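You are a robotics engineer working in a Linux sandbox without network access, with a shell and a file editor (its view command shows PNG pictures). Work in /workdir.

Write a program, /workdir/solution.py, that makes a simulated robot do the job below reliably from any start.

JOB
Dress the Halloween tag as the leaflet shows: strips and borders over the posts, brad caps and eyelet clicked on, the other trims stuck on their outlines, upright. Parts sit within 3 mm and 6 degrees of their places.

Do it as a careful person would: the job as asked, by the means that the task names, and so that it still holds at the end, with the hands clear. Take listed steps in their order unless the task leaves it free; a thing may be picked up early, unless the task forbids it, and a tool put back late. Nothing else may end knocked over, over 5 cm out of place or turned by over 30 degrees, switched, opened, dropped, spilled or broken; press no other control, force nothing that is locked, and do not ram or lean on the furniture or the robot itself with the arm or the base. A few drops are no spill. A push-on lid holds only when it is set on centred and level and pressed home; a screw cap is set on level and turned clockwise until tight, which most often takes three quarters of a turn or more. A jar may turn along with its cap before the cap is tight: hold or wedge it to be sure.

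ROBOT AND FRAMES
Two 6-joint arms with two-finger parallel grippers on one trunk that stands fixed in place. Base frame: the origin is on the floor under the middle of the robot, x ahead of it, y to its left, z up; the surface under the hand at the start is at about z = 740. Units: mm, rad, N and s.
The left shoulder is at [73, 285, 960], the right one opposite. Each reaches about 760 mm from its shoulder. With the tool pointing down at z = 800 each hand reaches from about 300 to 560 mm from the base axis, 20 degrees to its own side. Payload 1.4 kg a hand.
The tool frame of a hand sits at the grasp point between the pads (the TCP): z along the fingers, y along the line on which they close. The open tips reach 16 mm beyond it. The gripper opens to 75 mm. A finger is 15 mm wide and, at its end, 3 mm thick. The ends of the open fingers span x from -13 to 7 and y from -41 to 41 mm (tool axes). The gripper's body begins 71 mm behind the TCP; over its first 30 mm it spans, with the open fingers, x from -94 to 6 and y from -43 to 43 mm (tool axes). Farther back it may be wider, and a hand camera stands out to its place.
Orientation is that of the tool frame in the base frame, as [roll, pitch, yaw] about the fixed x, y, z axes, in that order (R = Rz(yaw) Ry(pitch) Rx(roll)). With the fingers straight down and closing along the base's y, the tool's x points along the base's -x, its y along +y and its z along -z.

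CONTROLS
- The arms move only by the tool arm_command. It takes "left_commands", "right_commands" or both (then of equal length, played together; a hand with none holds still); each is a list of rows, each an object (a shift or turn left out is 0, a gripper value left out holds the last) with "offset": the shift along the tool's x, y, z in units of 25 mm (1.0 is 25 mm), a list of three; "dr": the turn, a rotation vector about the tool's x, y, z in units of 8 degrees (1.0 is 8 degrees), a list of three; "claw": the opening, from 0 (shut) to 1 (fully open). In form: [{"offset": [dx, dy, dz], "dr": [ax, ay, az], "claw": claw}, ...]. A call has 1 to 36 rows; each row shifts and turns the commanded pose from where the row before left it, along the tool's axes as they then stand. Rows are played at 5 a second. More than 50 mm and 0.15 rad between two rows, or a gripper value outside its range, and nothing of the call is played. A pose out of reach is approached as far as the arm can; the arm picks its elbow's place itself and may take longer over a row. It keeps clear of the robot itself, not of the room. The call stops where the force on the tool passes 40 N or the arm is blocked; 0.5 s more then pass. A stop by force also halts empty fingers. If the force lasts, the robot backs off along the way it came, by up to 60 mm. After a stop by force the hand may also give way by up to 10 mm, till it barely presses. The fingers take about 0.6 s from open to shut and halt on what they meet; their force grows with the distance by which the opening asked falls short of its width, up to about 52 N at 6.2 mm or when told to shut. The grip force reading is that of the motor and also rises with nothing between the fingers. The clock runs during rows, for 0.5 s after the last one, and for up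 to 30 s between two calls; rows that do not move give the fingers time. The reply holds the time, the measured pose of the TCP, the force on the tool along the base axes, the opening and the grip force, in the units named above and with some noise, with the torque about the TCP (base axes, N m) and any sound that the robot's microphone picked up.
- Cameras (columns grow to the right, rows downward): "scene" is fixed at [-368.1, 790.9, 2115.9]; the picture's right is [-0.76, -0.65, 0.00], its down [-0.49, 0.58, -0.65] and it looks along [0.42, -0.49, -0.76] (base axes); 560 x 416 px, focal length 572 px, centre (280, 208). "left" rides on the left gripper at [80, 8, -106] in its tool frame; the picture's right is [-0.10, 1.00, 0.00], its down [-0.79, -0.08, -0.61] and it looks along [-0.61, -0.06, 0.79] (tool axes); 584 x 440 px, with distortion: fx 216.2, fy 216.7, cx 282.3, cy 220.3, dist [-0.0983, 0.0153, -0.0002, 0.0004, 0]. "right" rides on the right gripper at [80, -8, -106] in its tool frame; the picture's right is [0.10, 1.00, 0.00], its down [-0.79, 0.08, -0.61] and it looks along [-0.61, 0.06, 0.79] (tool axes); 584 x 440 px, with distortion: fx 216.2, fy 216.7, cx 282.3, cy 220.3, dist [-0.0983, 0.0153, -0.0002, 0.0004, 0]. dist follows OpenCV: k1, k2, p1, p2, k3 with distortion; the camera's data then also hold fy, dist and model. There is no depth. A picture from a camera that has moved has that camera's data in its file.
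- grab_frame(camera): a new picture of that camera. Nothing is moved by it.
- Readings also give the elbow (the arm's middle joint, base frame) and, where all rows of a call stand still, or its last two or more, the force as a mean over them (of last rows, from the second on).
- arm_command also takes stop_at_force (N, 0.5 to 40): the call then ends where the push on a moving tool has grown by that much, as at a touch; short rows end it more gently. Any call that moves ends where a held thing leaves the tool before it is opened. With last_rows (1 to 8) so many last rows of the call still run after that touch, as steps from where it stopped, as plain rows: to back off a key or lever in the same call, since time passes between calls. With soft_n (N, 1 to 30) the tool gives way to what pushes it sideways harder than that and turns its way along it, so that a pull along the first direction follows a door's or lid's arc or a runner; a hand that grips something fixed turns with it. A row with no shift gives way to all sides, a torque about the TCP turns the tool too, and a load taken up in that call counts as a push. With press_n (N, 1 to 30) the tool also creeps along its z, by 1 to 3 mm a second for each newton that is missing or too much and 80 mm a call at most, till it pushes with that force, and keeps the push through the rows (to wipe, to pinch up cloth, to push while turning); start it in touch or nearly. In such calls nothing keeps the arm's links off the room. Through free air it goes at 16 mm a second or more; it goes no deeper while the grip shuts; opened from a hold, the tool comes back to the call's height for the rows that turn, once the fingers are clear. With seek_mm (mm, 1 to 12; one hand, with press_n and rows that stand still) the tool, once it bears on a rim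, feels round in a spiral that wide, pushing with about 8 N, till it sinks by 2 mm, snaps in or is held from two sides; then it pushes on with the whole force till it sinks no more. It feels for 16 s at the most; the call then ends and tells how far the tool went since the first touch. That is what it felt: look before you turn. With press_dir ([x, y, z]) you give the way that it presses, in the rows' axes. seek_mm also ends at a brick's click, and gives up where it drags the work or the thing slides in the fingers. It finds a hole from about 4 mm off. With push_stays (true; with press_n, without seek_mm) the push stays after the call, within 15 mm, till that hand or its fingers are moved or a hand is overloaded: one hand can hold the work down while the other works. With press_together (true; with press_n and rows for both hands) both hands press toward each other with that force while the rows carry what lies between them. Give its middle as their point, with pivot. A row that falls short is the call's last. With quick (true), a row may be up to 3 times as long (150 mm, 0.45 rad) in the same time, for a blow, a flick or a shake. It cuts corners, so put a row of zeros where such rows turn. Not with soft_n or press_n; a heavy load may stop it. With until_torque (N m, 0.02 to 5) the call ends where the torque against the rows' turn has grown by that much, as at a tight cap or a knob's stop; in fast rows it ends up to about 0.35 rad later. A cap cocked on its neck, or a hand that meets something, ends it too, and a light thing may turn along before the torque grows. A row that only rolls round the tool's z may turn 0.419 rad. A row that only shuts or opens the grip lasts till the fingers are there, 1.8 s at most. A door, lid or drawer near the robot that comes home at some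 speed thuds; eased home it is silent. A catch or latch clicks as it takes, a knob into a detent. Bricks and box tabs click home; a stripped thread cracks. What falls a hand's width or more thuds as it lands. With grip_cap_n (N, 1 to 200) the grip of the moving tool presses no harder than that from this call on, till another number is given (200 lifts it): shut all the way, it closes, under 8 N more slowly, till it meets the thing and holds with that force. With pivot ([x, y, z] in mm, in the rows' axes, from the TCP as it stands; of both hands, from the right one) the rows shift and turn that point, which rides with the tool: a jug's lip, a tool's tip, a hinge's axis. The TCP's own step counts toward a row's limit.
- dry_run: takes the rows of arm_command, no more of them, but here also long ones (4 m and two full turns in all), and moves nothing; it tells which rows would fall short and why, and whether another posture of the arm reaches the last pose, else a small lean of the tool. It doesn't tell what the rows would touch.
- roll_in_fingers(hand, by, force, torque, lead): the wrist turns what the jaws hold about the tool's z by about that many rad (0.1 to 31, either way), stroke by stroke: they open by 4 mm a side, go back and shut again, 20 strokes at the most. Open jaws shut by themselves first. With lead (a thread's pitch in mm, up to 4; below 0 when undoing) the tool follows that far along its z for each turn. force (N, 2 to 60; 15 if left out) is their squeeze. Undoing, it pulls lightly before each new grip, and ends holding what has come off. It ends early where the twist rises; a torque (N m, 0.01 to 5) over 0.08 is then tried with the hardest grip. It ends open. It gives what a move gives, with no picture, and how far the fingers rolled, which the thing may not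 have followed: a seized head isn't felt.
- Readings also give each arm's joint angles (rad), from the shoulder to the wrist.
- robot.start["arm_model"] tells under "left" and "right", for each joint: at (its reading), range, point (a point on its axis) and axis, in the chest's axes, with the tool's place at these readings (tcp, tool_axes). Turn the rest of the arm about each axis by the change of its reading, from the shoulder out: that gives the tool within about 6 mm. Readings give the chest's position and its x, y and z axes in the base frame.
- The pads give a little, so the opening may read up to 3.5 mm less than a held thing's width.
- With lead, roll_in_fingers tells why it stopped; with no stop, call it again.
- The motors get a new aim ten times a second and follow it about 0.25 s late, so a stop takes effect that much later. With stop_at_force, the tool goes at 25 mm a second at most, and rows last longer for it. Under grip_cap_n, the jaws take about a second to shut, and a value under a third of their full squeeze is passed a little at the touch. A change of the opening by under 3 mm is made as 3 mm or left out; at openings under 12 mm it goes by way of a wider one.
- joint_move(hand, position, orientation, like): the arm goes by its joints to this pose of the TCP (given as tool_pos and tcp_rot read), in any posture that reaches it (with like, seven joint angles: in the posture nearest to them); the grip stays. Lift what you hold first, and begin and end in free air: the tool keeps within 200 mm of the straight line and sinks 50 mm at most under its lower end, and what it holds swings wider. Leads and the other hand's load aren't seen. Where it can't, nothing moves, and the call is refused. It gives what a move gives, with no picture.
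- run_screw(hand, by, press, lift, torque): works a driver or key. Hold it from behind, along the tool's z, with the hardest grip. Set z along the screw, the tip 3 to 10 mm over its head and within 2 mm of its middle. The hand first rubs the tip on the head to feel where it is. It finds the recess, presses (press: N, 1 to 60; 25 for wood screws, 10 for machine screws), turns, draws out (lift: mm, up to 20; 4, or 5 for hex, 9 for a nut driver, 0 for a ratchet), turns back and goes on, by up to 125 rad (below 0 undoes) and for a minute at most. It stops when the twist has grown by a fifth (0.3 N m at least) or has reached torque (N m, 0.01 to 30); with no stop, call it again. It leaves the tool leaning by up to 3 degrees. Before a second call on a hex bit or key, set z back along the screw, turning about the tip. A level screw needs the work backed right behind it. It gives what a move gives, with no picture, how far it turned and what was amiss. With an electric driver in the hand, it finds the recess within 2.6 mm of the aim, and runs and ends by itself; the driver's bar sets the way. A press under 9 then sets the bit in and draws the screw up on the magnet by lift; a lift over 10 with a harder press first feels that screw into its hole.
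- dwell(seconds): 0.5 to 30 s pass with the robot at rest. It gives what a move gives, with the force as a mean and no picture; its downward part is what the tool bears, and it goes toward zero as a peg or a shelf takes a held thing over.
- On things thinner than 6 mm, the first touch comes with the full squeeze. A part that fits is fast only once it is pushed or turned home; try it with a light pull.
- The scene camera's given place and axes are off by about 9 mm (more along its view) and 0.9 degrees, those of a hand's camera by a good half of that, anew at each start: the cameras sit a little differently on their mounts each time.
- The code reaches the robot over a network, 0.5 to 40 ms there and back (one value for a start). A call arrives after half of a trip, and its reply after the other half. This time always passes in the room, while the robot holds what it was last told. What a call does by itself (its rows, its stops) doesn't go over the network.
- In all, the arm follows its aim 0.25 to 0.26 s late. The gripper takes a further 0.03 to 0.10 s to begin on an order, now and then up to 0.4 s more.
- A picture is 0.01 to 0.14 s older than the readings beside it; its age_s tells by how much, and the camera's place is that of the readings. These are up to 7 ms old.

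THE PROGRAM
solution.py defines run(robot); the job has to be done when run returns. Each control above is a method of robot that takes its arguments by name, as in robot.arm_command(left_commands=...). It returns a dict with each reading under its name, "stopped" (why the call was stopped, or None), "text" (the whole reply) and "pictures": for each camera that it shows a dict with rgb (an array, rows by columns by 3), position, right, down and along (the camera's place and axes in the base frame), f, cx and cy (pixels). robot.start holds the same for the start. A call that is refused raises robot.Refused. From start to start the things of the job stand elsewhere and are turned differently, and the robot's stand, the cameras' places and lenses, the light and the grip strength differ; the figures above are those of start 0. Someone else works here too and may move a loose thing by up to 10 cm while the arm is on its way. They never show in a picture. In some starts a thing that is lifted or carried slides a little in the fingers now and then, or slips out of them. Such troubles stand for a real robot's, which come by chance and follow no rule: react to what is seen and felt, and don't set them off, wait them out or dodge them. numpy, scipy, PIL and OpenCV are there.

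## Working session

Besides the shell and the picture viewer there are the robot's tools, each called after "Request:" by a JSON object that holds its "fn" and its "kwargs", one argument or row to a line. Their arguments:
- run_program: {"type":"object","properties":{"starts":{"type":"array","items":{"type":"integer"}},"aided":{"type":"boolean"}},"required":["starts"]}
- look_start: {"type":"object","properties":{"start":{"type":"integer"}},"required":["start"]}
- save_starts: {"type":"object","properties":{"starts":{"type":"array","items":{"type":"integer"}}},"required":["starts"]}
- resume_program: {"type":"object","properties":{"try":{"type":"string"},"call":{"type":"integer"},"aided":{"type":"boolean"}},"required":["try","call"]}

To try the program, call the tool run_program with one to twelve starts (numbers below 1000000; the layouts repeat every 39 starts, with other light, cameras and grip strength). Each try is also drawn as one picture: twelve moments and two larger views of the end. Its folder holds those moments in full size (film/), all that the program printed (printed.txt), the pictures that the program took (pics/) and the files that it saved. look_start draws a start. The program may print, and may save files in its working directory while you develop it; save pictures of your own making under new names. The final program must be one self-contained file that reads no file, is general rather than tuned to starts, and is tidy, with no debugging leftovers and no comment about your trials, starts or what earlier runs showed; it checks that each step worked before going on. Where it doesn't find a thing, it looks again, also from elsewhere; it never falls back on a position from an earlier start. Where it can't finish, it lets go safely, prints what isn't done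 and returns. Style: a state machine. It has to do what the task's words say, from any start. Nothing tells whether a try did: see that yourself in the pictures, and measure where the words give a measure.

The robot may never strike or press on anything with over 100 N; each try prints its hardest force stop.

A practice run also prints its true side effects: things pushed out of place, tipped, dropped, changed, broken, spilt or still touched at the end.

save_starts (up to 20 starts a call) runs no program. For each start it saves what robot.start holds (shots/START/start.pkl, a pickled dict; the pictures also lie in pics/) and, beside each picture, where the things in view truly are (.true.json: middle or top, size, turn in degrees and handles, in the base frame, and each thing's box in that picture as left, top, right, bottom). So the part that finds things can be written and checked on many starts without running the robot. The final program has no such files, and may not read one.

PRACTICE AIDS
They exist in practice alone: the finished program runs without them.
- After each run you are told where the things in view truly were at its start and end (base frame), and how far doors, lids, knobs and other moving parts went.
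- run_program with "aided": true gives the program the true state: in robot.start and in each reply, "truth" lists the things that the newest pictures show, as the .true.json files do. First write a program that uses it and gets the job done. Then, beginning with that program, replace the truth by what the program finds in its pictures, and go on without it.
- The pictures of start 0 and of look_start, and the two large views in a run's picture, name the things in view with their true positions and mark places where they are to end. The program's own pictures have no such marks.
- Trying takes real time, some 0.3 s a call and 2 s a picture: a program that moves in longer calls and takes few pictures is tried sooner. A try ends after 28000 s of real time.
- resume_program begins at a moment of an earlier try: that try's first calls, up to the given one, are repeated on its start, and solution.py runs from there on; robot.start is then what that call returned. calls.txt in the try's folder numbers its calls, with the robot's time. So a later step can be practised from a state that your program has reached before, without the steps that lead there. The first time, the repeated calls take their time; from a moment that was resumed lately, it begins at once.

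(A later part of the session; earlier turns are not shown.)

```bash
cd /workdir; cat dev/trace.py; cat src/b_kit.py
```

```text
# ---- development wrapper
import os,re,sys,time,pickle,builtins,traceback
np.set_printoptions(precision=1,suppress=True,linewidth=220)
LOGF=open('trace.txt','w'); VIEWS=[]; SUM=[]; T0=time.time(); CTX={}
def log(*a): builtins.print(*a,file=LOGF,flush=True)
def print(*a): log('!!',*a); SUM.append(' '.join(map(str,a))[:150])
def ytr(T):
    y=T[:3,1]; roll=math.asin(y[2]); yaw=math.atan2(-y[0],y[1]); M=(spin(2,yaw)@spin(0,roll)).T@T[:3,:3]; return '%d/%d/%d'%(round(yaw/DEG),round(math.atan2(M[0,2],-M[2,2])/DEG),round(roll/DEG))
def six(T): return untwist(T)*(1,1,1,57.3,57.3,57.3)
class Robo:
    def __init__(s,r): s.r=r; s.start=r.start; s.Refused=r.Refused; s.n=0; s.t=0; s.truth=None
    def __getattr__(s,name):
        def call(**k):
            if time.time()-T0>LIMIT: raise TimeoutError
            s.n+=1; t=time.time(); r=getattr(s.r,name)(**k)
            if r.get('truth') and name=='grab_frame': s.truth=r['truth']
            if name in('arm_command','joint_move'):
                dt=r['t']-s.t; s.t=r['t']; h=[l for l in r['text'].splitlines() if l.startswith('heard')]
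                if h or r['stopped']: log('   call',s.n,h,r['stopped'])
                if time.time()-t>25*dt+20: log('   SLOW call',s.n,'%.0f s for %.1f'%(time.time()-t,dt))
            if name=='dry_run' and 'every row is in reach' not in r['text']: log('   dry',r['text'][:300])
            return r
        return call
def wrap(cls,name,after):
    f=getattr(cls,name)
    def g(s,*a,**k):
        r=f(s,*a,**k); after(s,r,*a,**k); return r
    setattr(cls,name,g)
def truth_of(job,item):
    if not job.robot.truth or 'org' not in CTX: return ''
    T=[(norm(np.array(t['centre'])-CTX['org']-item.middle),t) for t in job.robot.truth if t['name'].split()[-1]==item.kind.name.split()[-1]]
    if not T: return ''
    t=min(T,key=first)[1]; mid=EZ*(11 if item.kind is EYELET else item.kind.height/2)
    return 'TRUE-est %s yaw %d tilt %d'%(np.array(t['centre'])-CTX['org']-carry(item.pose,mid),t['yaw'],t['tilt'])
def after_look(job,view,*a,**k):
    VIEWS.append(dict(n=job.robot.n,side=job.arm.side,state=CTX['state'],pose=view.pose.copy(),focal=view.focal,centre=view.centre,dist=view.dist,mount=job.arm.mount(),gap=job.arm.gap,tool=job.arm.pose,anchored=view.anchored,q=job.arm.q.copy(),errors=job.arm.errors.copy(),from_base=job.arm.from_base,given_mount=job.arm.given_mount,learn=(a[0] if a else k.get('learn',True)),
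        items=[(i.kind.name,i.pose.copy(),i.placed) for i in job.bench.items],held=job.hold and job.item.kind.name,fits=[]))
    log('   look #%d %s tag=%s tool %s %s'%(job.robot.n,job.arm.side[0],CTX.get('tag'),job.arm.pose[:3,3],ytr(job.arm.pose)))
wrap(Job,'look',after_look)
_st=Arm.see_tag
def see_tag(s,view,*a,**k):
    before=view.pose@inv(s.mount()); f=_st(s,view,*a,**k); d=carry(view.pose@inv(s.mount()),(0,0,TIP))-carry(before,(0,0,TIP))
    CTX['tag']=f and '%.2f/%d d%s'%(f.score,f.count,d); return f
Arm.see_tag=see_tag
def after_fit(b,f,view,item,cov,slack):
    if VIEWS: VIEWS[-1]['fits'].append((item.kind.name,f.pose.copy(),f.score,f.count))
    log('     fit %s %.2f/%.2f/%d moved %s -> %s lean %.1f yaw %.1f'%(item.kind.name,f.score,f.weakest,f.count,f.pose[:3,3]-item.pose[:3,3],f.pose[:3,3],lean_of(f.pose)/DEG,yaw_of(f.pose)/DEG))
wrap(Bench,'fit',after_fit)
wrap(Bench,'confirm',lambda b,r,view,item:log('     confirm',r,item.kind.name,item.pose[:3,3],'lean %.0f yaw %.0f'%(lean_of(item.pose)/DEG,(math.atan2(item.pose[1,2],item.pose[0,2]) if item.kind.round else yaw_of(item.pose))/DEG),truth_of(CTX['job'],item)))
wrap(Job,'see_hold',lambda j,r,*a,**k:log('     hold',r,six(j.hold.pose)[:3],'anchors',carry(j.item.pose,j.item.kind.anchors)[:2].ravel(),'gap',j.arm.gap,truth_of(j,j.item)))
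wrap(Job,'fault',lambda j,r,view,place:log('     fault',place.kind.name,r and round(r,2),truth_of(j,place.item or j.item)))
_steer=Arm.steer
def steer(s,pose,points=FINGERTIP,*a):
    n=s.robot.n; m=s.miss(pose,points); _steer(s,pose,points,*a); log('     steer %d: %s -> %s'%(s.robot.n-n,np.array(m),np.array(s.miss(pose,points))))
Arm.steer=steer
def state_wrap(name):
    f=getattr(Job,name)
    def g(j):
        CTX['state']=name; CTX['job']=j; x=''
        if name=='approach': p=j.plan; x='%s %s at %s %s gap %.0f cost %.1f to %s %s'%(j.item.kind.name,p.arm.side,p.pick.tool[:3,3],ytr(p.pick.tool),p.pick.gap,p.cost,p.place.fix.name,p.place.pose[:3,3])
        if name in('seat','lay'): x='goal %s %s open %.0f'%(j.goal[:3,3],ytr(j.goal@inv(j.hold.pose)),j.opening)
        if name=='choose': x=' '.join('%s(%d,%d,%d)'%(i.kind.name[:3],*i.pose[:2,3],lean_of(i.pose)/DEG) for i in j.bench.items if i.kind.round and not i.placed); x=x*(x!=CTX.get('x')); CTX['x']=x or CTX.get('x')
        log('[%d t%.0f r%.0f c%.0f] %s %s'%(j.robot.n,j.robot.t,time.time()-T0,time.process_time(),name.upper(),x)); return f(j)
    setattr(Job,name,g)
MOVES=[]
_play=Arm.play
def play(s,aims,gap=None,**k):
    d=dict(n=s.robot.n,side=s.side,q0=s.q.copy(),aim0=s.aim.copy(),aims=np.array(aims),state=CTX.get('state'),gap=s.gap,t0=s.robot.t); MOVES.append(d); t=time.time()
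    try: _play(s,aims,gap,**k)
    finally: d.update(q1=s.q.copy(),real=time.time()-t,t1=s.robot.t,force=s.reply[s.side+'_force'],stopped=s.reply.get('stopped'))
Arm.play=play
_choose=Job.choose
def choose(j):
    todo=[p for p in j.places if p.item is None]
    if todo and todo[0].tries>=DEVTRIES:
        print('DEV skip',todo[0].kind.name); j.places.remove(todo[0]); SKIPPED.append(todo[0].kind.name)
    return _choose(j)
Job.choose=choose; SKIPPED=[]; DEVTRIES=9
for st in State:
    if st is not State.DONE: state_wrap(st.name.lower())
LIMIT=3800
def run(robot):
    m=re.search(r'start(\d+)',os.getcwd()); sys.path.insert(0,'/workdir/tools')
    if m:
        from lay import ORG
        CTX['org']=ORG[int(m.group(1))%39]
    job=Job(Robo(robot)); CTX['start']=int(m.group(1)) if m else 0
    if 'setup' in globals(): setup(job,CTX['start'])
    try: job.run()
    except TimeoutError: SUM.insert(0,'TIMEOUT')
    except Exception: log(traceback.format_exc()); SUM.append(traceback.format_exc()[-600:])
    finally:
        pickle.dump(VIEWS,open('views.pkl','wb')); pickle.dump(MOVES,open('moves.pkl','wb'))
        builtins.print('\n'.join([k+(' x%d'%SUM.count(k))*(SUM.count(k)>1) for k in dict.fromkeys(SUM)][:10])); builtins.print('calls %d sim %.0f real %.0f cpu %.0f'%(job.robot.n,job.robot.t,time.time()-T0,time.process_time()),'tries',[p.tries for p in job.places])


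# ---------------------------------------------------------------- the kit

TABLE_Z, BOARD_Z, STAND_Z = -13.0, -5.0, 3.0        # heights in the tag's frame
BOARD, TABLE_FRONT = box(-180, 150, -330, 330), -228.0

# Tints: the change of log colour (r, g, b) from outside a patch to inside it.
LIGHT, DARK = np.array([1, 1, 1]) / 3, np.array([-1, -1, -1]) / 3
GOLD, ORANGE, RED = np.array([0, 0.6, -0.6]), np.array([0.7, -0.3, -0.4]), np.array([1.0, 0, 0])
PURPLE, GREEN = np.array([0, -0.8, 0.8]), np.array([-1.0, 1.0, 0])
CREAM, GREY = np.array([0, 0.5, 0.5]), np.array([-0.5, -0.9, 1.4])
# Hues: log r/g and log g/b, less those of the board.
GOLD_HUE, ORANGE_HUE, PURPLE_HUE, GREEN_HUE = HUES = (0.04, 0.8), (0.35, 0.38), (0.1, -0.75), (-0.47, 0.42)
NO_PROBES = np.zeros((0, 14))


def probe_rows(points, along, outward, tint, width=0.0, room=99.0):
    """Probes: place, direction along and out of the edge, tint, width (lines only), free room beside it."""
    return np.c_[points, along, outward, np.tile(np.r_[tint, width, room], (len(points), 1))]


def edge(outline, z, tint, pitch=2.0, **kind):
    """Probes round a closed outline at height z."""
    outline = np.asarray(outline, np.float32)
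    if cv2.contourArea(outline, oriented=True) < 0:
        outline = outline[::-1]
    outline = at_height(np.r_[outline, outline[:1]], z)
    sides = np.diff(outline, axis=0)
    run = np.r_[0, np.cumsum(np.linalg.norm(sides, axis=1))]
    count = max(6, round(run[-1] / pitch))
    marks = (np.arange(count) + 0.5) / count * run[-1]
    points = np.stack([np.interp(marks, run, outline[:, k]) for k in range(3)], 1)
    along = unit(sides)[np.searchsorted(run, marks) - 1]
    return probe_rows(points, along, np.cross(along, EZ), tint, **kind)


def dots(centres, size, room):
    points = at_height(centres, 0)
    return np.concatenate([probe_rows(points, np.tile(a, (len(points), 1)), np.tile(b, (len(points), 1)),
                                      LIGHT, size, room) for a, b in ((EX, EY), (EY, EX))])


class Shape:
    """What a thing looks like.

    marks, beneath: edges on its top and on its underside; rim: the top edge of a wall that reaches
    down to the foot; solids: convex bodies that are known by their outline.
    """

    def __init__(self, marks=(), rim=(), beneath=(), solids=(), contrast=0.15, facing_up=True, foot=0.0):
        self.marks, self.rim, self.beneath = (np.concatenate([NO_PROBES, *rows]) for rows in (marks, rim, beneath))
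        self.solids, self.contrast, self.facing_up, self.foot = solids, contrast, facing_up, foot


@dataclass(eq=False)
class Kind:
    """A sort of part.  Its own frame lies at the middle of its underside, x toward the tag's top."""
    name: str
    shape: Shape
    outline: np.ndarray
    height: float
    grips: list = field(default_factory=list)       # x, y, heading of the closing line (degrees), width
    hue: tuple = None                               # its strongest colour
    bodies: list = None                             # the room that it takes, as convex bodies
    wall: tuple = None                              # the heights between which the pads can hold it
    tips: float = 2.0                               # how far the fingertips stay above its underside
    squeeze: float = 15.0                           # N
    anchors: np.ndarray = None                      # the points that must meet their place: holes, stem or corners

    def __post_init__(self):
        self.bodies = self.bodies or [Solid(prism(self.outline, 0, self.height))]
        self.corners = np.concatenate([body.corners for body in self.bodies])
        self.radius = float(np.linalg.norm(self.outline, axis=1).max())
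        self.round = not self.grips
        self.middle = EZ * self.height / 2
        self.wall = self.wall or (0, self.height)
        if self.anchors is None:
            self.anchors = np.zeros((1, 3)) if self.round else at_height(ring(self.radius * 0.7, 4), 0)

    def filling(self):
        """Points all through the part."""
        axes = [np.arange(low, high, 2.0) for low, high in zip(self.corners.min(0), self.corners.max(0))]
        grid = np.stack(np.meshgrid(*axes), -1).reshape(-1, 3)
        return np.concatenate([self.corners, *(grid[body.depth(grid) < 0.01] for body in self.bodies)])


TAG_OUTLINE = mirrored(120, 36, 96, 60, -120, 60)
POSTS, POST_HEIGHT, EYELET_HOLE = pairs(76, 50, 76, -50, -100, 50, -100, -50), 11.5, (104, 0)
STARS = np.array([(11 * i, 11 * j + 5.5 * (i % 2)) for i in range(-10, 11) for j in range(-5, 6 - i % 2)])
STARS = STARS[STARS[:, 0] + abs(STARS[:, 1]) < 150]
PLAQUE = mirrored(14.1, 0, 11.9, 17.5, 0, 15.0, -11.9, 17.5, -14.1, 0)
BOTTLE = mirrored(17.4, 6, 15.7, 10.2, 11.5, 11.8, -3.5, 11.8, -7.6, 10.2, -9.3, 6, -9.8, 3, -15.5, 3, -16.2, 5,
                  -17.6, 5)[:, ::-1]
TAG_LINES = [box(7, 59, -37.1, 37.1), PLAQUE + (-20, 20.5), BOTTLE + (-20, -20.5),
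             *(ring(11.1, 32, (-59, y)) for y in (28, 0, -28))]
TAG = Shape([*(edge(line, 0, LIGHT, 4, width=1.0, room=12) for line in TAG_LINES), dots(STARS, 3.0, 4.5)],
            [edge(TAG_OUTLINE, 0, DARK, 6)], contrast=0.07, foot=BOARD_Z)
TAG_BODY = Shape([edge(TAG_OUTLINE, 0, DARK, 6)], contrast=0.12)


def holes(*centres):
    return [edge(ring(2.85, 16, centre), 3, DARK, 1.5, room=4) for centre in centres]


def strip_kind():
    outline = box(-102, 102, -7, 7)
    ends = edge(outline, 3, ORANGE, 1.5)
    shape = Shape(holes((88, 0), (-88, 0)), [edge(outline, 3, ORANGE, 4), ends[abs(ends[:, 0]) > 101]], contrast=0.1)
    return Kind("strip", shape, outline, 3, [(x, 0, 90, 14) for x in (0, -25, 25)], ORANGE_HUE, tips=-0.7,
                anchors=np.array([88 * EX, -88 * EX]))


def bone_kind():
    bone = union(pairs(-4.3, 7.6, 0.1, 8.8, 4.3, -7.6, -0.1, -8.8),
                 *(ring(2.9, 24, np.multiply(centre, side)) for centre in ((-0.5, 8.7), (-3.7, 7.8)) for side in (1, -1)))
    outline = union(box(-7.5, 7.5, -60, 60), *(ring(5, 24, (x, y * 8.9)) for x in (-5, 5) for y in range(-4, 5)))
    shape = Shape([*(edge(bone + (0, y), 3, LIGHT, room=4) for y in (27, 0, -27)), *holes((0, 50), (0, -50))],
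                  [edge(outline, 3, -RED, 2.5)])
    grips = [(0, y, 0, 20) for y in (0, 18, -18, 27, -27)] + [(0, y, 0, 15) for y in (51, -51)]
    return Kind("bone border", shape, outline, 3, grips, PURPLE_HUE, tips=-1.0, anchors=np.array([50 * EY, -50 * EY]))


def pumpkin_kind():
    wide = mirrored(4.2, 0, 3.6, 5.8, 0.3, 9.3, -4, 10.6, -8, 9.7, -11.2, 6.6, -12.3, 0)
    tall = mirrored(7.4, 0, 7.1, 4, 4, 7, -2, 8.4, -7, 7.6, -11, 4.7, -12.3, 0)
    outline = np.r_[pairs(15.3, -29, 13.7, 15, 10.5, 36), mirrored(6.6, 38, 6.6, 60, -9.2, 60, -9.2, 40, -14.3, 40)]
    rim = edge(outline, 3, -RED, 2.5)
    bodies = np.concatenate([edge(body + (0, y), 3, RED, room=5)
                             for body, y in ((wide, 28.6), (tall, 9.5), (wide, -9.4), (tall, -28.7))])
    clear = (abs(bodies[:, 7]) < 0.8) | (abs(bodies[:, 1]) > 35)
    eyes = [edge(ring(1, 12) * (2.6, 1.5) + (-0.1, y), 3, -RED, room=3) for y in (12.5, 6.4, -25.6, -31.6)]
    shape = Shape([bodies[clear], *eyes, *holes((0, 50), (0, -50))], [rim[abs(rim[:, 1]) > 41]])
    grips = [(0, y, 0, 29) for y in (9, -29)] + [(-1.3, y, 0, 16) for y in (51, -51)]
    return Kind("pumpkin border", shape, outline, 3, grips, ORANGE_HUE, tips=-1.0, anchors=np.array([50 * EY, -50 * EY]))


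def cat_kind():
    cat = pairs(7.8, -13.2, 5.2, -16.3, 5.3, -20, 7.8, -23.3, 0, -23.8, -3.4, -22, -7, -25, -12, -26.2, -17.7, -25.3,
                -18, -27.3, -21.1, -27.3, -21.1, -11.2, -17.7, -11.2, -17.4, -12.7, -12, -11.8, -7, -13, -3.5, -15.4, 0, -12.8)
    moon = pairs(21, 22.3, 21, 26.5, 18, 30.6, 13, 32.2, 8, 30.7, 5, 26.5, 4.7, 23, 5.8, 20, 8.3, 17.4, 7.8, 22, 10, 25.3,
                 14, 26.7, 18, 25.6)
    outline = box(-27, 27, -38, 38)
    shape = Shape([edge(cat, 5, DARK, 1.5), edge(moon, 5, LIGHT, 3, room=4), edge(box(-24.6, 24.6, -35.4, 35.4), 5, -ORANGE, 4)],
                  [edge(outline, 5, ORANGE, 4)], contrast=0.1)
    return Kind("cat picture", shape, outline, 5, [(0, y, 0, 54) for y in (0, 14, -14, 26, -26)], ORANGE_HUE, tips=1.5)


def bat_kind():
    outline = mirrored(6, 2.7, 3.3, 3, 3.3, 6, 5.5, 9, -0.5, 17.5, -1, 12.7, -4.5, 10.2, -3.3, 7.3, -5.7, 4.2, -6.1, 0)
    shape = Shape(rim=[edge(outline, 7, DARK, 1.2)], contrast=0.25, foot=2.5)
    return Kind("bat", shape, outline, 7, [(0, 0, 0, 12), (0, 0, 90, 35)])


def label_kind(name, face, tint, grips, hue=None):
    outline = face * (np.ptp(face, axis=0) + 1.8) / np.ptp(face, axis=0)
    return Kind(name, Shape([edge(face, 7, tint, 1.5)], contrast=0.25), outline, 7, grips, hue)


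def rosette_kind(name, tint, hue):
    shape = Shape([edge(ring(4.55), 12, CREAM, 1.2, room=6)], solids=[Solid(lathe((11.6, 3), (11.6, 10.5)), tint)])
    return Kind(name, shape, ring(11.6), 13, hue=hue, wall=(3, 11), tips=3.5,
                bodies=[Solid(lathe((8.5, 0), (11.6, 3), (11.6, 10.5), (4.5, 13)))])


def cap_kind():
    body = Solid(lathe((7.8, 0), (7.8, 7.5), (6.3, 10.1), (3.5, 11.5), (0.1, 12)), GOLD)
    shape = Shape(beneath=[edge(ring(2.9), 0, DARK, 1.2, room=4)], solids=[body])
    return Kind("brad cap", shape, ring(8), 12, hue=GOLD_HUE, bodies=[body], wall=(0, 9), tips=2.5, squeeze=30)


def eyelet_kind():
    solids = [Solid(lathe((8.8, 0), (8.8, 8)), GOLD), Solid(lathe((3.3, -4.5), (4.3, -3.3), (4.3, 0)), GOLD),
              Solid(lathe((2.6, 8.5), (9.3, 25)), GREY)]
    bodies = [*solids[:2], Solid(lathe((2.6, 8.5), (8.4, 25)))]
    return Kind("eyelet", Shape(solids=solids), ring(9), 8, hue=GOLD_HUE, bodies=bodies, tips=0.8, squeeze=25,
                anchors=np.array([-4.5 * EZ]))


STRIP, BONES, PUMPKINS, CAT, BAT = strip_kind(), bone_kind(), pumpkin_kind(), cat_kind(), bat_kind()
POISON = label_kind("poison label", PLAQUE, LIGHT, [(0, 0, 0, 30), (0, 0, 90, 36)])
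VENOM = label_kind("venom label", BOTTLE, np.array([0, 1.0, 0]), [(0, 4, 0, 25), (0, 0, 90, 37)], GREEN_HUE)
ROSETTES = [rosette_kind("orange rosette", ORANGE, ORANGE_HUE), rosette_kind("purple rosette", PURPLE, PURPLE_HUE),
            rosette_kind("green rosette", GREEN, GREEN_HUE)]
CAP, EYELET = cap_kind(), eyelet_kind()
TWO_FACED = (STRIP, BONES, POISON)      # these look much the same when turned half round

# The hand, in the tool's frame, with y counted from a finger's inner face.
TIP, TIP_HALF_WIDTH = 14.8, 7.0
FINGER_EDGE = np.array([(6.5, 22.9, -50.0), (6.6, 15.6, -32.5), (6.4, 7.5, -13.0), (6.4, 5.1, 0.3), (6.5, 2.6, 14.0),
                        (5.3, 0.4, 14.9), (-4.4, 0.0, 14.1), (-17.1, 0.1, 0.4), (-30.1, 1.0, -14.2), (-43.4, 1.9, -28.8)])
FINGER_CUTS = np.array([(TIP, -7, 7, 0, 3), (8, -12, 7, 0, 4), (0, -18, 7, 0, 5.3), (-13, -32, 7, 0.5, 8),
                        (-32, -60, 7, 1, 16), (-43, -92, 8, 2, 21), (-66, -92, 11, 3, 24)])     # z, x range, y range
FINGER_SOLIDS = [[Solid(np.concatenate([at_height(box(*cut[1:]) * (1, side), cut[0]) for cut in cuts]))
                  for cuts in (FINGER_CUTS[:4], FINGER_CUTS[3:])] for side in (1, -1)]
HAND_BODY = Solid(prism(box(-94, 11, -45, 45), -190, -64))
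CAMERA_BODY = Solid(prism(box(66, 102, -24, 24), -138, -97))


def finger_shape(gap):
    """The outlines that the two fingers show to their own camera."""
    groups = []
    for side in (1, -1):
        corners = (FINGER_EDGE + EY * gap / 2) * (1, side, 1)
        for a, b in zip(corners, corners[1:]):
            count = 2 + int(norm(b - a) / 3.5)
            points = a + (b - a) * (np.arange(count)[:, None] + 0.5) / count
            along = np.tile(unit(b - a), (count, 1))
            groups.append(probe_rows(points, along, -side * unit(np.cross(along, points - (80, 0, -106))), DARK))
    return Shape(groups, contrast=0.25, facing_up=False)


def hand_blockers(tool, gap):
    return [(HAND_BODY, tool)] + [(solid, tool @ frame(EY * side * gap / 2))
                                  for side, solids in zip((1, -1), FINGER_SOLIDS) for solid in solids]
```

```bash
cd /workdir; cat src/d_arm.py
```

```text
# ---------------------------------------------------------------- one arm

JOINT_LOW = np.array([-2.583, -1.536, 0.035, -1.536, 0.035, -2.059])
JOINT_HIGH = np.array([3.019, 2.059, 3.054, 1.536, 3.107, 2.059])
UPPER_ARM, FOREARM, ELBOW_BEND, WRIST, TOOL = 264.0, 252.24, 0.2402, 74.0, np.array([44.0, 0.0, 166.3])
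ELBOW_LEAST = 0.55                                      # a straighter arm cannot be steered
TRAIL = np.array([3, 13, 4.3, 2.6, 6, 4]) * 1e-3        # how far friction holds each joint behind its aim
DROOP = np.array([0, 3, 0, 0, 0, 0]) * 1e-3             # how far its weight takes it beyond
RELUCTANCE = np.array([50, 170, 50, 40, 40, 15])        # mm per rad: fine steering spares the stickiest joint
STIFFNESS = np.array([80, 80, 80, 10, 10, 10]) * 1e3    # N mm per rad
ROW_GRAIN = np.array([0.1] * 3 + [0.01 * DEG] * 3)      # the robot rounds each row to these steps
FULL_GAP, FREE_GRIP = 75.0, 200                         # the widest opening; the force that lifts the grip's limit
TAG_GUESS = (465.0, 30.0, 753.0)                        # the middle of the work area, in the base frame
FINGERTIP = np.array([(0, 0, TIP)])

# What the readings do not tell: one vector of errors, learnt from pictures of the tag.
OFFSET, PLAY, SAG, BASE, MOUNT = slice(0, 6), slice(6, 12), slice(12, 15), slice(15, 21), slice(21, 27)
ERROR_SIZES = np.r_[[0.04] * 6, [0.0015] * 6, [0.004] * 3, [80, 80, 10], [0.02, 0.02, 0.08], [3.5, 3.5, 6], [0.006] * 3]


def spin(axis, angle):
    c, s = math.cos(angle), math.sin(angle)
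    return np.array([[[1, 0, 0], [0, c, -s], [0, s, c]], [[c, 0, s], [0, 1, 0], [-s, 0, c]],
                     [[c, -s, 0], [s, c, 0], [0, 0, 1]]][axis])


def tool_turn(yaw, tilt=0.0, roll=0.0):
    """Fingers down, then leant: tilt swings them away from the camera, roll lowers one of them."""
    return spin(2, yaw) @ spin(0, roll) @ spin(1, -tilt) @ np.diag([-1.0, 1.0, -1.0])


def links(sign, q):
    """The tool's pose in the base frame, and each joint's axis and a point on it."""
    turn = spin(2, sign * q[0])
    points, axes = [np.array([60.0, -300.0 * sign, 960.0])], [sign * EZ] + [turn[:, 1]] * 3
    points.append(points[0] + 20 * turn[:, 0])
    for angle, link in zip(q[1:4], ((0, 0, UPPER_ARM), (-60, 0, 245), (0, 0, WRIST))):
        turn = turn @ spin(1, angle)
        points.append(points[-1] + turn @ link)
    axes.append(sign * turn[:, 0])
    turn = turn @ spin(0, sign * (q[4] - math.pi / 2)) @ spin(2, sign * q[5])
    return frame(points[-1] + turn @ TOOL, turn), np.array(axes + [sign * turn[:, 2]]), np.array(points + points[-1:])


def joints_of(sign, pose):
    """Joint angles for a tool pose in the base frame, or None when the arm is too short."""
    wrist = pose[:3, 3] - pose[:3, :3] @ TOOL - (60.0, -300.0 * sign, 960.0)
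    heading = math.atan2(wrist[1], wrist[0])
    turn = spin(2, -heading) @ pose[:3, :3]
    pitch = (math.atan2(turn[0, 2], turn[2, 2]) + 1) % (2 * math.pi) - 1
    out, up = math.hypot(wrist[0], wrist[1]) - WRIST * math.sin(pitch) - 20, wrist[2] - WRIST * math.cos(pitch)
    bend = (out * out + up * up - UPPER_ARM ** 2 - FOREARM ** 2) / (2 * UPPER_ARM * FOREARM)
    if abs(bend) > 1:
        return None
    elbow = math.acos(bend)
    shoulder = math.atan2(out, up) - math.atan2(FOREARM * math.sin(elbow), UPPER_ARM + FOREARM * bend)
    return np.array([sign * heading, shoulder, elbow + ELBOW_BEND, pitch - shoulder - elbow - ELBOW_BEND,
                     math.pi / 2 - sign * math.asin(np.clip(turn[1, 2], -1, 1)),
                     sign * math.atan2(turn[1, 0], turn[1, 1])])


def weight_on_joints(q):
    """Rough gravity torque on shoulder, elbow and wrist, N m."""
    lean = np.sin(np.cumsum(q[1:4]) - (0, ELBOW_BEND, 0))
    return np.cumsum((lean * (8.5, 5.0, 1.0))[::-1])[::-1]


@functools.lru_cache(64)
def about_shoulder(sign, *six):
    hub = frame((60.0, -300.0 * sign, 960.0))
    return hub @ twist(np.array(six)) @ inv(hub)


def camera_given(picture):
    u, _, v = np.linalg.svd(np.array([picture["right"], picture["down"], picture["along"]]).T)
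    return frame(picture["position"], u @ v)


class Setback(Exception):
    """Something has not gone as planned."""


class Arm:
    """Moves one hand to true poses in the tag's frame, and learns its own errors from what it sees."""

    def __init__(self, robot, side):
        self.robot, self.side, self.sign = robot, side, -1 if side == "left" else 1
        self.q, self.lag = None, np.zeros(6)
        self.aim_known = self.parked = self.snapped = self.taught = False
        self.note(robot.start)
        self.aim, self.commanded = self.q, links(self.sign, self.q)[0]
        self.given_mount = inv(self.commanded) @ camera_given(robot.start["pictures"][side])
        self.start_over(inv(frame(TAG_GUESS)))

    def start_over(self, from_base):
        """Forget what was learnt, and begin from this guess of the base frame."""
        self.from_base, self.errors, self.cov = from_base, np.zeros(len(ERROR_SIZES)), np.diag(ERROR_SIZES ** 2)
        self.see_fingers(self.robot.start["pictures"][self.side], self.robot.start[self.side + "_finger_gap"])

    def note(self, reply):
        side = self.side
        self.reply = reply
        self.gap = reply[side + "_finger_gap"]
        self.snapped |= any(line.startswith("heard") and "snap" in line for line in reply.get("text", "").splitlines())
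        self.moved_to(frame(reply[side + "_tool_pos"], Rotation.from_euler("xyz", reply[side + "_tcp_rot"]).as_matrix()))

    def moved_to(self, reading):
        """Take a new reading; the play of each joint is forgotten as it turns."""
        q = joints_of(self.sign, reading)
        if q is None:
            q = np.delete(self.reply[self.side + "_joint angles"], 2)
        if self.q is not None:
            keep, turned = np.ones(len(self.errors)), abs(q - self.q)
            keep[PLAY] = np.exp(-turned / 0.3 - np.minimum(turned * 2, 0.01))
            self.lag *= math.exp(-turned.max() / 0.15)
            self.errors *= keep
            self.cov = self.cov * np.outer(keep, keep) + np.diag((1 - keep ** 2) * ERROR_SIZES ** 2)
        self.q = q

    def joint_errors(self, q, errors):
        return errors[OFFSET] + errors[PLAY] + np.r_[0, errors[SAG] * weight_on_joints(q), 0, 0]

    def base(self, errors=None):
        """The base frame as this arm finds it."""
        return self.from_base @ about_shoulder(self.sign, *(self.errors if errors is None else errors)[BASE])

    def pose_at(self, q, errors=None):
        errors = self.errors if errors is None else errors
        return self.base(errors) @ links(self.sign, q + self.joint_errors(q, errors))[0]

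    def mount(self, errors=None):
        return self.given_mount @ twist((self.errors if errors is None else errors)[MOUNT])

    @property
    def pose(self):
        return self.pose_at(self.q)

    def joints_for(self, pose, margin=0.0):
        """The readings at which the tool truly has this pose, or None where it is out of reach."""
        q = joints_of(self.sign, inv(self.base()) @ pose)
        if q is None:
            return None
        q = q - self.joint_errors(q, self.errors)
        within = (q > JOINT_LOW + margin).all() and (q < JOINT_HIGH - margin).all() and q[2] > ELBOW_LEAST - 0.15 + 2 * margin
        return q if within else None

    def rates(self, points, q):
        """How points that ride with the tool move with each joint: points by axes by joints."""
        tool, axes, pivots = links(self.sign, q)
        return np.cross(axes, carry(tool, points)[:, None] - pivots).transpose(0, 2, 1)

    def camera(self, errors=None):
        return self.pose_at(self.q, errors) @ self.mount(errors)

    def doubt(self, place):
        """For a pose that follows from the errors: its rates of change with them, and its covariance."""
        back, steps = inv(place(self.errors)), ERROR_SIZES * 1e-3
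        rate = np.array([untwist(back @ place(self.errors + step)) for step in np.diag(steps)]).T / steps
        return rate, rate @ self.cov @ rate.T + spread(0.1, 0.03)

    def learn(self, place, pose, cov):
        """Take in that such a pose has turned out to be this one, with this covariance."""
        rate, doubt = self.doubt(place)
        gain = self.cov @ rate.T @ np.linalg.inv(doubt)
        for _ in range(3):
            self.errors = self.errors + gain @ untwist(inv(place(self.errors)) @ pose)
        self.cov = self.cov - gain @ (doubt - cov) @ gain.T

    def snap(self):
        picture = self.robot.grab_frame(camera=self.side)["pictures"][self.side]
        self.moved_to(camera_given(picture) @ inv(self.given_mount))
        view = View(picture)
        view.pose = self.camera()
        view.hand = hand_blockers(self.pose, self.gap)
        return view

    def see_fingers(self, picture, gap):
        """Learn how the camera sits on its mount from the open fingers in its picture."""
        def place(errors):
            return inv(self.mount(errors))

        view, shape, doubt = View(picture), finger_shape(gap), self.doubt(place)[1]
        guess = place(self.errors)
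        fit = max((view.fit(shape, guess, doubt, 14, frame(EZ * depth) @ guess) for depth in (0, -7, 7)),
                  key=lambda fit: fit.score)
        if fit.score > 0.45:
            self.learn(place, fit.pose, fit.cov)

    def see_tag(self, view, search=False, learn=True):
        """Correct the view's pose, and the errors, by the tag in the picture."""
        def place(errors):
            return inv(self.camera(errors))

        doubt = self.doubt(place)[1]
        reach = np.clip(2 + 2 * math.sqrt(doubt[:3, :3].trace()), 4, 10)
        starts = [None]
        if search:
            starts += [view.fit(TAG_BODY, pose, spread(15, 4), 10).pose
                       for pose in view.scan(TAG_BODY, np.zeros(2), search, 0, np.arange(-15, 16, 3) * DEG, 3.0)]
        fit = max((view.fit(TAG, np.eye(4), doubt, reach if start is None else 4, start) for start in starts),
                  key=lambda fit: fit.count)
        if fit.score < (0.56 if search else 0.48) or fit.count < (150 if search else 40):
            return None
        correction = inv(fit.pose)
        if learn:
            self.learn(place, inv(correction @ view.pose), fit.cov)
        view.pose = correction @ view.pose
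        view.hand = hand_blockers(view.pose @ inv(self.mount()), self.gap)
        return fit

    def rows_to(self, goals):
        """Rows through these joint aims, as finely as the robot takes them, and the pose that they lead to."""
        rows, pose = [], self.commanded
        for q in goals:
            step = untwist(inv(pose) @ links(self.sign, q)[0])
            step = np.round(step / ROW_GRAIN) * ROW_GRAIN
            rows.append({"offset": (step[:3] / 25).tolist(), "dr": (step[3:] / (8 * DEG)).tolist()})
            pose = pose @ twist(step)
        return rows, pose

    def allows(self, goals):
        """Whether the robot itself would let the arm go through these joint angles."""
        rows = self.rows_to(goals[::-1 - len(goals) // 36][::-1])[0]
        try:
            return "every row is in reach" in self.robot.dry_run(**{self.side + "_commands": rows})["text"]
        except self.robot.Refused:
            return False

    def play(self, aims, gap=None, **options):
        """Send the arm through these joint aims, in steps that keep within a row's limits."""
        steps, self.parked = [], False
        for start, end in zip((self.aim, *aims), aims):
            whole = untwist(inv(links(self.sign, start)[0]) @ links(self.sign, end)[0])
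            count = int(max(norm(whole[:3]) / 42, norm(whole[3:]) / 0.128, abs(end - start).max() / 0.16)) + 1
            steps += list(np.linspace(start, end, count + 1)[1:])
        while steps:
            (rows, commanded), aim, steps = self.rows_to(steps[:36]), steps[:36][-1], steps[36:]
            if gap is not None:
                rows[0]["claw"] = float(np.clip(gap / FULL_GAP, 0, 1))
            self.note(self.robot.arm_command(**{self.side + "_commands": rows}, **options))
            self.aim, self.commanded = aim, commanded
            if self.reply["stopped"]:
                self.aim, self.commanded, self.aim_known = self.q, links(self.sign, self.q)[0], False
                raise Setback(self.reply["stopped"])

    def renew_aim(self):
        """At the start and after a stop, tell the robot the aim in full.  For free air only."""
        if not self.aim_known:
            with contextlib.suppress(self.robot.Refused):
                self.note(self.robot.joint_move(hand=self.side, position=self.commanded[:3, 3].tolist(),
                                                orientation=Rotation.from_matrix(self.commanded[:3, :3]).as_euler("xyz").tolist()))
                self.aim_known = not self.reply["stopped"]

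    def follow(self, goals, gap=None, rest=0):
        """Go through these joint angles, each joint aiming ahead by what its friction costs."""
        path = np.array([self.q, *goals])
        index = np.arange(len(path))
        ahead = path[np.minimum(index + 2, index[-1])] - path[np.maximum(index - 2, 0)]
        aims = path - DROOP + self.lag + TRAIL * np.clip(ahead / 3e-3, -1, 1)
        self.play([*aims, *[aims[-1]] * rest], gap)

    def glide(self, *poses, pitch=2.5, gap=None, rest=0):
        """Go straight from pose to pose, so many mm a row, as far as they are in reach."""
        goals = []
        for start, end in zip((self.pose, *poses), poses):
            count = int(max(norm(end[:3, 3] - start[:3, 3]) / pitch, norm(rotvec(inv(start) @ end)) / 0.06)) + 1
            goals += [self.joints_for(blend(start, end, (k + 1) / count)) for k in range(count)]
        self.follow([q for q in goals if q is not None] or [self.q], gap, rest)

    def miss(self, pose, points):
        """How far points of the tool are from where this pose puts them: sideways and in height."""
        apart = carry(self.pose, points) - carry(pose, points)
        return np.linalg.norm(apart[:, :2], axis=1).max(), abs(apart[:, 2]).max()

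    def steer(self, pose, points=FINGERTIP, sideways=1.0, height=1.0, tries=4):
        """Correct the pose in small steps until these points of the tool are close enough."""
        points = np.r_[points, points.mean(0) + 10 * np.r_[np.eye(3), -np.eye(3)]]
        for _ in range(tries):
            if (np.array(self.miss(pose, points[:-6])) < (sideways, height)).all():
                return
            wanted = (carry(pose, points) - carry(self.pose, points)).ravel()
            rates = (self.base()[:3, :3] @ self.rates(points, self.q)).reshape(-1, 6)
            step = np.linalg.solve(rates.T @ rates + np.diag(RELUCTANCE ** 2) * len(points), rates.T @ wanted)
            goal = self.q + step
            self.follow([goal])
            self.lag = np.clip(self.lag + 0.35 * (goal - self.q), -TRAIL / 2, TRAIL / 2)

    def push(self, point, forces):
        """Press down at this point of the tool with each force in turn: the soft joints are the spring."""
        give = -self.rates(np.array([point]), self.q)[0, 2] / STIFFNESS
        self.play([self.q + give * force for force in forces])

    def grip(self, gap, force=None):
        options = {} if force is None else {"grip_cap_n": force}
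        self.play([self.aim] * (1 if gap or force == FREE_GRIP else 3), gap, **options)
```

```bash
cd /workdir; grep -v "steer\|SLOW" runs/041_start454/trace.txt | grep -n "APPROACH\|!!\|confirm\|CLICK\|CHOOSE .*(" | cut -c1-200 | sed -n 12,110p
```

```text
145:[200 t262 r505 c33] APPROACH pumpkin border left at [ 97.7 281.6  14.9] -90/15/13 gap 30 cost 11.8 to NONE [ 35. 230.   3.]
147:     confirm True pumpkin border [ 98.8 230.9   2.8] lean 0 yaw -0 TRUE-est [ 1.2 -0.9 -0.3] yaw -90 tilt 0
162:[228 t300 r580 c34] APPROACH pumpkin border left at [ 35.  238.8  18.1] -90/8/0 gap 43 cost 3.7 to POSTS [-100.    0.    3.]
164:     confirm True pumpkin border [ 34.6 227.4   3.3] lean 1 yaw -0 TRUE-est [ 0.4  1.6 -0.8] yaw -90 tilt 0
188:[262 t340 r664 c36] APPROACH brad cap right at [ 121.2 -107.9   13.5] 15/39/0 gap 30 cost 6.4 to CLICK [76. 50.  6.]
190:     confirm False brad cap [ 125.3 -106.8   -5. ] lean 0 yaw -6 TRUE-est [ 0.7 -0.2  0. ] yaw 14 tilt 0
191:!! The brad cap is not where it was.
192:[267 t353 r683 c36] CHOOSE bra(-203,-55,0) bra(-137,-126,0) ora(-26,-195,0) eye(-108,-274,91) gre(-20,-289,0) pur(19,-230,0) bra(189,-309,0) pur(50,-234,16) gre(123,-269,90)
195:[270 t358 r689 c37] CHOOSE bra(-203,-55,0) bra(-137,-126,0) ora(-26,-195,0) eye(-108,-274,91) gre(-20,-289,0) pur(19,-230,0) bra(189,-309,0) pur(50,-234,16) gre(123,-269,90) bra(106,-107,0)
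196:[270 t358 r689 c37] APPROACH brad cap right at [ 102.  -106.    13.4] -15/39/0 gap 30 cost 5.9 to CLICK [76. 50.  6.]
198:     confirm False brad cap [ 106.2 -107.1   -5.1] lean 0 yaw 22 TRUE-est [19.8  0.1  0.1] yaw 14 tilt 0
199:!! The brad cap is not where it was.
200:[274 t363 r701 c37] CHOOSE bra(-203,-55,0) bra(-137,-126,0) ora(-26,-195,0) eye(-108,-274,91) gre(-20,-289,0) bra(189,-309,0) pur(50,-234,16) gre(123,-269,90)
203:[278 t367 r706 c37] CHOOSE bra(-203,-55,0) bra(-137,-126,0) ora(-26,-195,0) eye(-108,-274,91) gre(-20,-289,0) bra(189,-309,0) bra(125,-107,0) pur(20,-230,0)
204:[278 t367 r706 c37] APPROACH brad cap right at [ 121.7 -108.9   13.5] 15/39/0 gap 30 cost 5.9 to CLICK [76. 50.  6.]
206:     confirm True brad cap [ 141.8 -102.6   -5.1] lean 0 yaw 77 TRUE-est [-15.8  -4.4   0.1] yaw 14 tilt 0
207:[281 t371 r714 c38] APPROACH brad cap right at [ 137.7 -103.7   13.5] 15/39/0 gap 30 cost 6.1 to CLICK [76. 50.  6.]
209:     confirm True brad cap [ 145.3 -102.    -5.1] lean 0 yaw 45 TRUE-est [-19.3  -5.    0.1] yaw 14 tilt 0
215:!! Setback in grip: the fingers have not closed on the brad cap
217:[296 t391 r746 c39] CHOOSE bra(-203,-55,0) bra(-137,-126,0) ora(-26,-195,0) eye(-108,-274,91) gre(-20,-289,0) bra(189,-309,0) bra(145,-102,0) pur(20,-230,0) bra(160,-299,0)
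218:[296 t391 r746 c39] APPROACH brad cap right at [ 142.  -105.4   12.9] 45/44/0 gap 30 cost 7.3 to CLICK [76. 50.  6.]
220:     confirm False brad cap [ 145.3 -102.    -5.1] lean 0 yaw 71 TRUE-est [-19.3  -5.    0.1] yaw 14 tilt 0
221:!! The brad cap is not where it was.
222:[300 t397 r756 c39] CHOOSE bra(-203,-55,0) bra(-137,-126,0) ora(-26,-195,0) eye(-108,-274,91) gre(-20,-289,0) bra(189,-309,0) pur(20,-230,0) bra(160,-299,0)
223:[300 t397 r756 c39] APPROACH brad cap left at [-140.  -124.8   13.7] -45/34/0 gap 30 cost 5.5 to CLICK [76. 50.  6.]
225:     confirm True brad cap [-138.4 -126.6   -5. ] lean 0 yaw 19 TRUE-est [ 0.4 -0.4  0. ] yaw 22 tilt 0
251:[334 t440 r845 c40] CLICK 
254:[338 t447 r867 c40] CHOOSE bra(-203,-55,0) ora(-26,-195,0) eye(-108,-274,91) gre(-20,-289,0) bra(189,-309,0) pur(20,-230,0) bra(160,-299,0)
255:[338 t447 r867 c40] APPROACH brad cap right at [ 156.1 -299.     5.5] 0/39/0 gap 30 cost 5.9 to CLICK [ 76. -50.   6.]
257:     confirm False brad cap [ 160.4 -299.   -13. ] lean 0 yaw -59 TRUE-est [-27.4  10.    8. ] yaw -129 tilt 0
258:!! The brad cap is not where it was.
259:[344 t460 r889 c41] CHOOSE bra(-203,-55,0) ora(-26,-195,0) eye(-108,-274,91) gre(-20,-289,0) bra(189,-309,0) bra(143,-99,0) bra(149,-287,0) pur(33,-228,0)
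260:[344 t460 r889 c41] APPROACH brad cap right at [ 139.2 -100.7   13.5] 15/39/0 gap 30 cost 5.9 to CLICK [ 76. -50.   6.]
262:     confirm True brad cap [ 142.6 -101.7   -5. ] lean 0 yaw 9 TRUE-est [-16.6  -5.3   0. ] yaw 14 tilt 0
268:!! Setback in grip: the fingers have not closed on the brad cap
270:[364 t484 r926 c42] CHOOSE bra(-203,-55,0) ora(-26,-195,0) eye(-108,-274,91) gre(-20,-289,0) bra(189,-309,0) bra(142,-101,0) bra(149,-287,0) pur(33,-228,0)
271:[364 t484 r926 c42] APPROACH brad cap right at [ 139.2 -105.    13. ] 45/44/0 gap 30 cost 7.1 to CLICK [ 76. -50.   6.]
273:     confirm False brad cap [ 142.6 -101.7   -5. ] lean 0 yaw -98 TRUE-est [-16.6  -5.3   0. ] yaw 14 tilt 0
274:!! The brad cap is not where it was.
275:[367 t489 r933 c42] CHOOSE bra(-203,-55,0) ora(-26,-195,0) eye(-108,-274,91) gre(-20,-289,0) bra(189,-309,0) bra(149,-287,0) pur(33,-228,0)
276:[367 t489 r933 c42] APPROACH brad cap right at [ 146.1 -287.6   13.7] 0/34/0 gap 30 cost 4.9 to CLICK [ 76. -50.   6.]
278:     confirm False brad cap [ 149.  -287.6   -5. ] lean 0 yaw -4 TRUE-est [-16.   -1.4   0. ] yaw -129 tilt 0
279:!! The brad cap is not where it was.
280:[370 t494 r939 c42] CHOOSE bra(-203,-55,0) ora(-26,-195,0) eye(-108,-274,91) gre(-20,-289,0) bra(189,-309,0) pur(33,-228,0) bra(137,-106,0)
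281:[370 t494 r939 c42] APPROACH brad cap right at [ 132.9 -107.6   13.5] 15/39/0 gap 30 cost 5.6 to CLICK [ 76. -50.   6.]
283:     confirm True brad cap [ 144.4 -101.2   -5.1] lean 0 yaw 48 TRUE-est [-18.4  -5.8   0.1] yaw 14 tilt 0
289:!! Setback in grip: the fingers have not closed on the brad cap
291:[390 t518 r977 c43] CHOOSE bra(-203,-55,0) ora(-26,-195,0) eye(-108,-274,91) gre(-20,-289,0) bra(189,-309,0) pur(33,-228,0) bra(144,-101,0) bra(155,-292,90)
292:[390 t518 r977 c43] APPROACH brad cap right at [ 141.  -104.5   12.9] 45/44/0 gap 30 cost 7.2 to CLICK [ 76. -50.   6.]
294:     confirm False brad cap [ 144.4 -101.2   -5.1] lean 0 yaw -98 TRUE-est [-18.4  -5.8   0.1] yaw 14 tilt 0
295:!! The brad cap is not where it was.
296:[393 t522 r984 c43] CHOOSE bra(-203,-55,0) ora(-26,-195,0) eye(-108,-274,91) gre(-20,-289,0) bra(189,-309,0) pur(33,-228,0) bra(155,-292,90)
297:[393 t522 r985 c44] APPROACH brad cap right at [-205.1  -56.7    5.8] 45/28/0 gap 30 cost 4.4 to CLICK [ 76. -50.   6.]
299:     confirm True brad cap [-203.9  -55.9  -13. ] lean 0 yaw 130 TRUE-est [-0.1 -0.1  0. ] yaw -145 tilt 0
321:[421 t562 r1062 c45] CLICK 
324:[425 t569 r1083 c45] CHOOSE ora(-26,-195,0) eye(-108,-274,91) gre(-20,-289,0) bra(189,-309,0) pur(33,-228,0) bra(155,-292,90)
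325:[425 t569 r1084 c46] APPROACH brad cap right at [ 185.  -309.2    5. ] 0/44/0 gap 30 cost 6.7 to CLICK [-100.   50.    6.]
327:     confirm False brad cap [ 189.7 -309.2  -13. ] lean 0 yaw 153 TRUE-est [-56.7  20.2   8. ] yaw -129 tilt 0
328:!! The brad cap is not where it was.
329:[429 t574 r1092 c46] CHOOSE ora(-26,-195,0) eye(-108,-274,91) gre(-20,-289,0) pur(33,-228,0) bra(154,-290,0) bra(138,-106,0)
330:[429 t574 r1093 c46] APPROACH brad cap right at [ 134.5 -107.7   13.6] 15/39/0 gap 30 cost 5.7 to CLICK [-100.   50.    6.]
332:     confirm True brad cap [ 145.8 -102.8   -5. ] lean 0 yaw 5 TRUE-est [-19.8  -4.2   0. ] yaw 14 tilt 0
338:!! Setback in grip: the fingers have not closed on the brad cap
340:[443 t594 r1120 c47] CHOOSE ora(-26,-195,0) eye(-108,-274,91) gre(-20,-289,0) pur(33,-228,0) bra(154,-290,0) bra(145,-102,0)
341:[443 t594 r1120 c47] APPROACH brad cap right at [ 142.4 -106.2   13. ] 45/44/0 gap 30 cost 7.3 to CLICK [-100.   50.    6.]
343:     confirm False brad cap [ 145.8 -102.8   -5. ] lean 0 yaw -98 TRUE-est [-19.8  -4.2   0. ] yaw 14 tilt 0
344:!! The brad cap is not where it was.
345:[446 t599 r1126 c47] CHOOSE ora(-26,-195,0) eye(-108,-274,91) gre(-20,-289,0) pur(33,-228,0) bra(154,-290,0)
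348:[449 t604 r1134 c47] CHOOSE ora(-26,-195,0) eye(-108,-274,91) gre(-20,-289,0) pur(33,-228,0) bra(154,-290,0) pur(12,-224,0)
351:[452 t606 r1138 c48] CHOOSE ora(-26,-195,0) eye(-108,-274,91) gre(-20,-289,0) pur(33,-228,0) bra(154,-290,0) pur(12,-224,0) bra(127,-107,0)
352:[452 t606 r1138 c48] APPROACH brad cap right at [ 124.5 -108.5   13.7] 15/34/0 gap 30 cost 5.4 to CLICK [-100.   50.    6.]
354:     confirm False brad cap [ 127.3 -107.8   -5. ] lean 0 yaw 102 TRUE-est [-1.3  0.8 -0. ] yaw 14 tilt 0
355:!! The brad cap is not where it was.
356:[455 t609 r1146 c48] CHOOSE ora(-26,-195,0) eye(-108,-274,91) gre(-20,-289,0) pur(33,-228,0) bra(154,-290,0) pur(12,-224,0) bra(239,-332,0) pur(72,-246,18)
357:[455 t609 r1146 c49] APPROACH brad cap right at [ 151.8 -290.5    5.7] 0/34/0 gap 19 cost 9.4 to CLICK [-100.   50.    6.]
359:     confirm False brad cap [ 154.7 -290.5  -13. ] lean 0 yaw 136 TRUE-est [-21.7   1.5   8. ] yaw -129 tilt 0
360:!! The brad cap is not where it was.
361:[459 t614 r1159 c49] CHOOSE ora(-26,-195,0) eye(-108,-274,91) gre(-20,-289,0) pur(33,-228,0) bra(239,-332,0) eye(95,-43,92) bra(148,-106,0)
362:[459 t614 r1159 c49] APPROACH brad cap right at [ 144.3 -107.3   13.5] 15/39/0 gap 30 cost 6.1 to CLICK [-100.   50.    6.]
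364:     confirm True brad cap [ 135.7 -105.2   -5.1] lean 0 yaw -4 TRUE-est [-9.7 -1.8  0.1] yaw 14 tilt 0
370:!! Setback in grip: the fingers have not closed on the brad cap
372:[472 t632 r1190 c50] CHOOSE ora(-26,-195,0) eye(-108,-274,91) gre(-20,-289,0) pur(33,-228,0) bra(239,-332,0) eye(95,-43,92) bra(135,-105,0) bra(154,-299,0)
373:[472 t632 r1190 c50] APPROACH brad cap right at [ 132.6 -108.2   13.5] 45/39/0 gap 30 cost 6.7 to CLICK [-100.   50.    6.]
375:     confirm False brad cap [ 135.7 -105.2   -5.1] lean 0 yaw -98 TRUE-est [-11.7  -2.8   0.1] yaw 8 tilt 0
376:!! The brad cap is not where it was.
377:[476 t638 r1198 c50] CHOOSE ora(-26,-195,0) eye(-108,-274,91) gre(-20,-289,0) pur(33,-228,0) bra(239,-332,0) eye(95,-43,92) bra(154,-299,0)
378:[476 t638 r1198 c50] APPROACH brad cap right at [ 151.6 -299.4    5.7] 0/34/0 gap 19 cost 9.4 to CLICK [-100.   50.    6.]
380:     confirm False brad cap [ 154.6 -299.4  -12.9] lean 0 yaw -98 TRUE-est [-21.6  10.4   7.9] yaw -129 tilt 0
381:!! The brad cap is not where it was.
382:[480 t644 r1212 c50] CHOOSE ora(-26,-195,0) eye(-108,-274,91) gre(-20,-289,0) pur(33,-228,0) bra(239,-332,0) eye(95,-43,92) bra(146,-106,0)
383:[480 t644 r1212 c50] APPROACH brad cap right at [ 142.4 -108.    13.5] 15/39/0 gap 30 cost 6.0 to CLICK [-100.   50.    6.]
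385:     confirm False brad cap [ 146.5 -106.9   -5. ] lean 0 yaw 125 TRUE-est [-22.5  -1.1   0. ] yaw 8 tilt 0
386:!! The brad cap is not where it was.
387:[484 t649 r1226 c51] CHOOSE ora(-26,-195,0) eye(-108,-274,91) gre(-20,-289,0) pur(33,-228,0) bra(239,-332,0) eye(95,-43,92) bra(169,-297,0)
388:!! DEV skip brad cap
389:[484 t649 r1226 c51] APPROACH brad cap right at [ 165.  -297.9    5.5] 0/39/0 gap 30 cost 5.8 to CLICK [-100.  -50.    6.]
391:     confirm False brad cap [ 169.3 -297.9  -13.1] lean 0 yaw -138 TRUE-est [-36.3   8.9   8.1] yaw -129 tilt 0
392:!! The brad cap is not where it was.
393:[487 t654 r1236 c51] CHOOSE ora(-26,-195,0) eye(-108,-274,91) gre(-20,-289,0) pur(33,-228,0) bra(239,-332,0) eye(95,-43,92) bra(141,-104,0) bra(160,-290,0)
```

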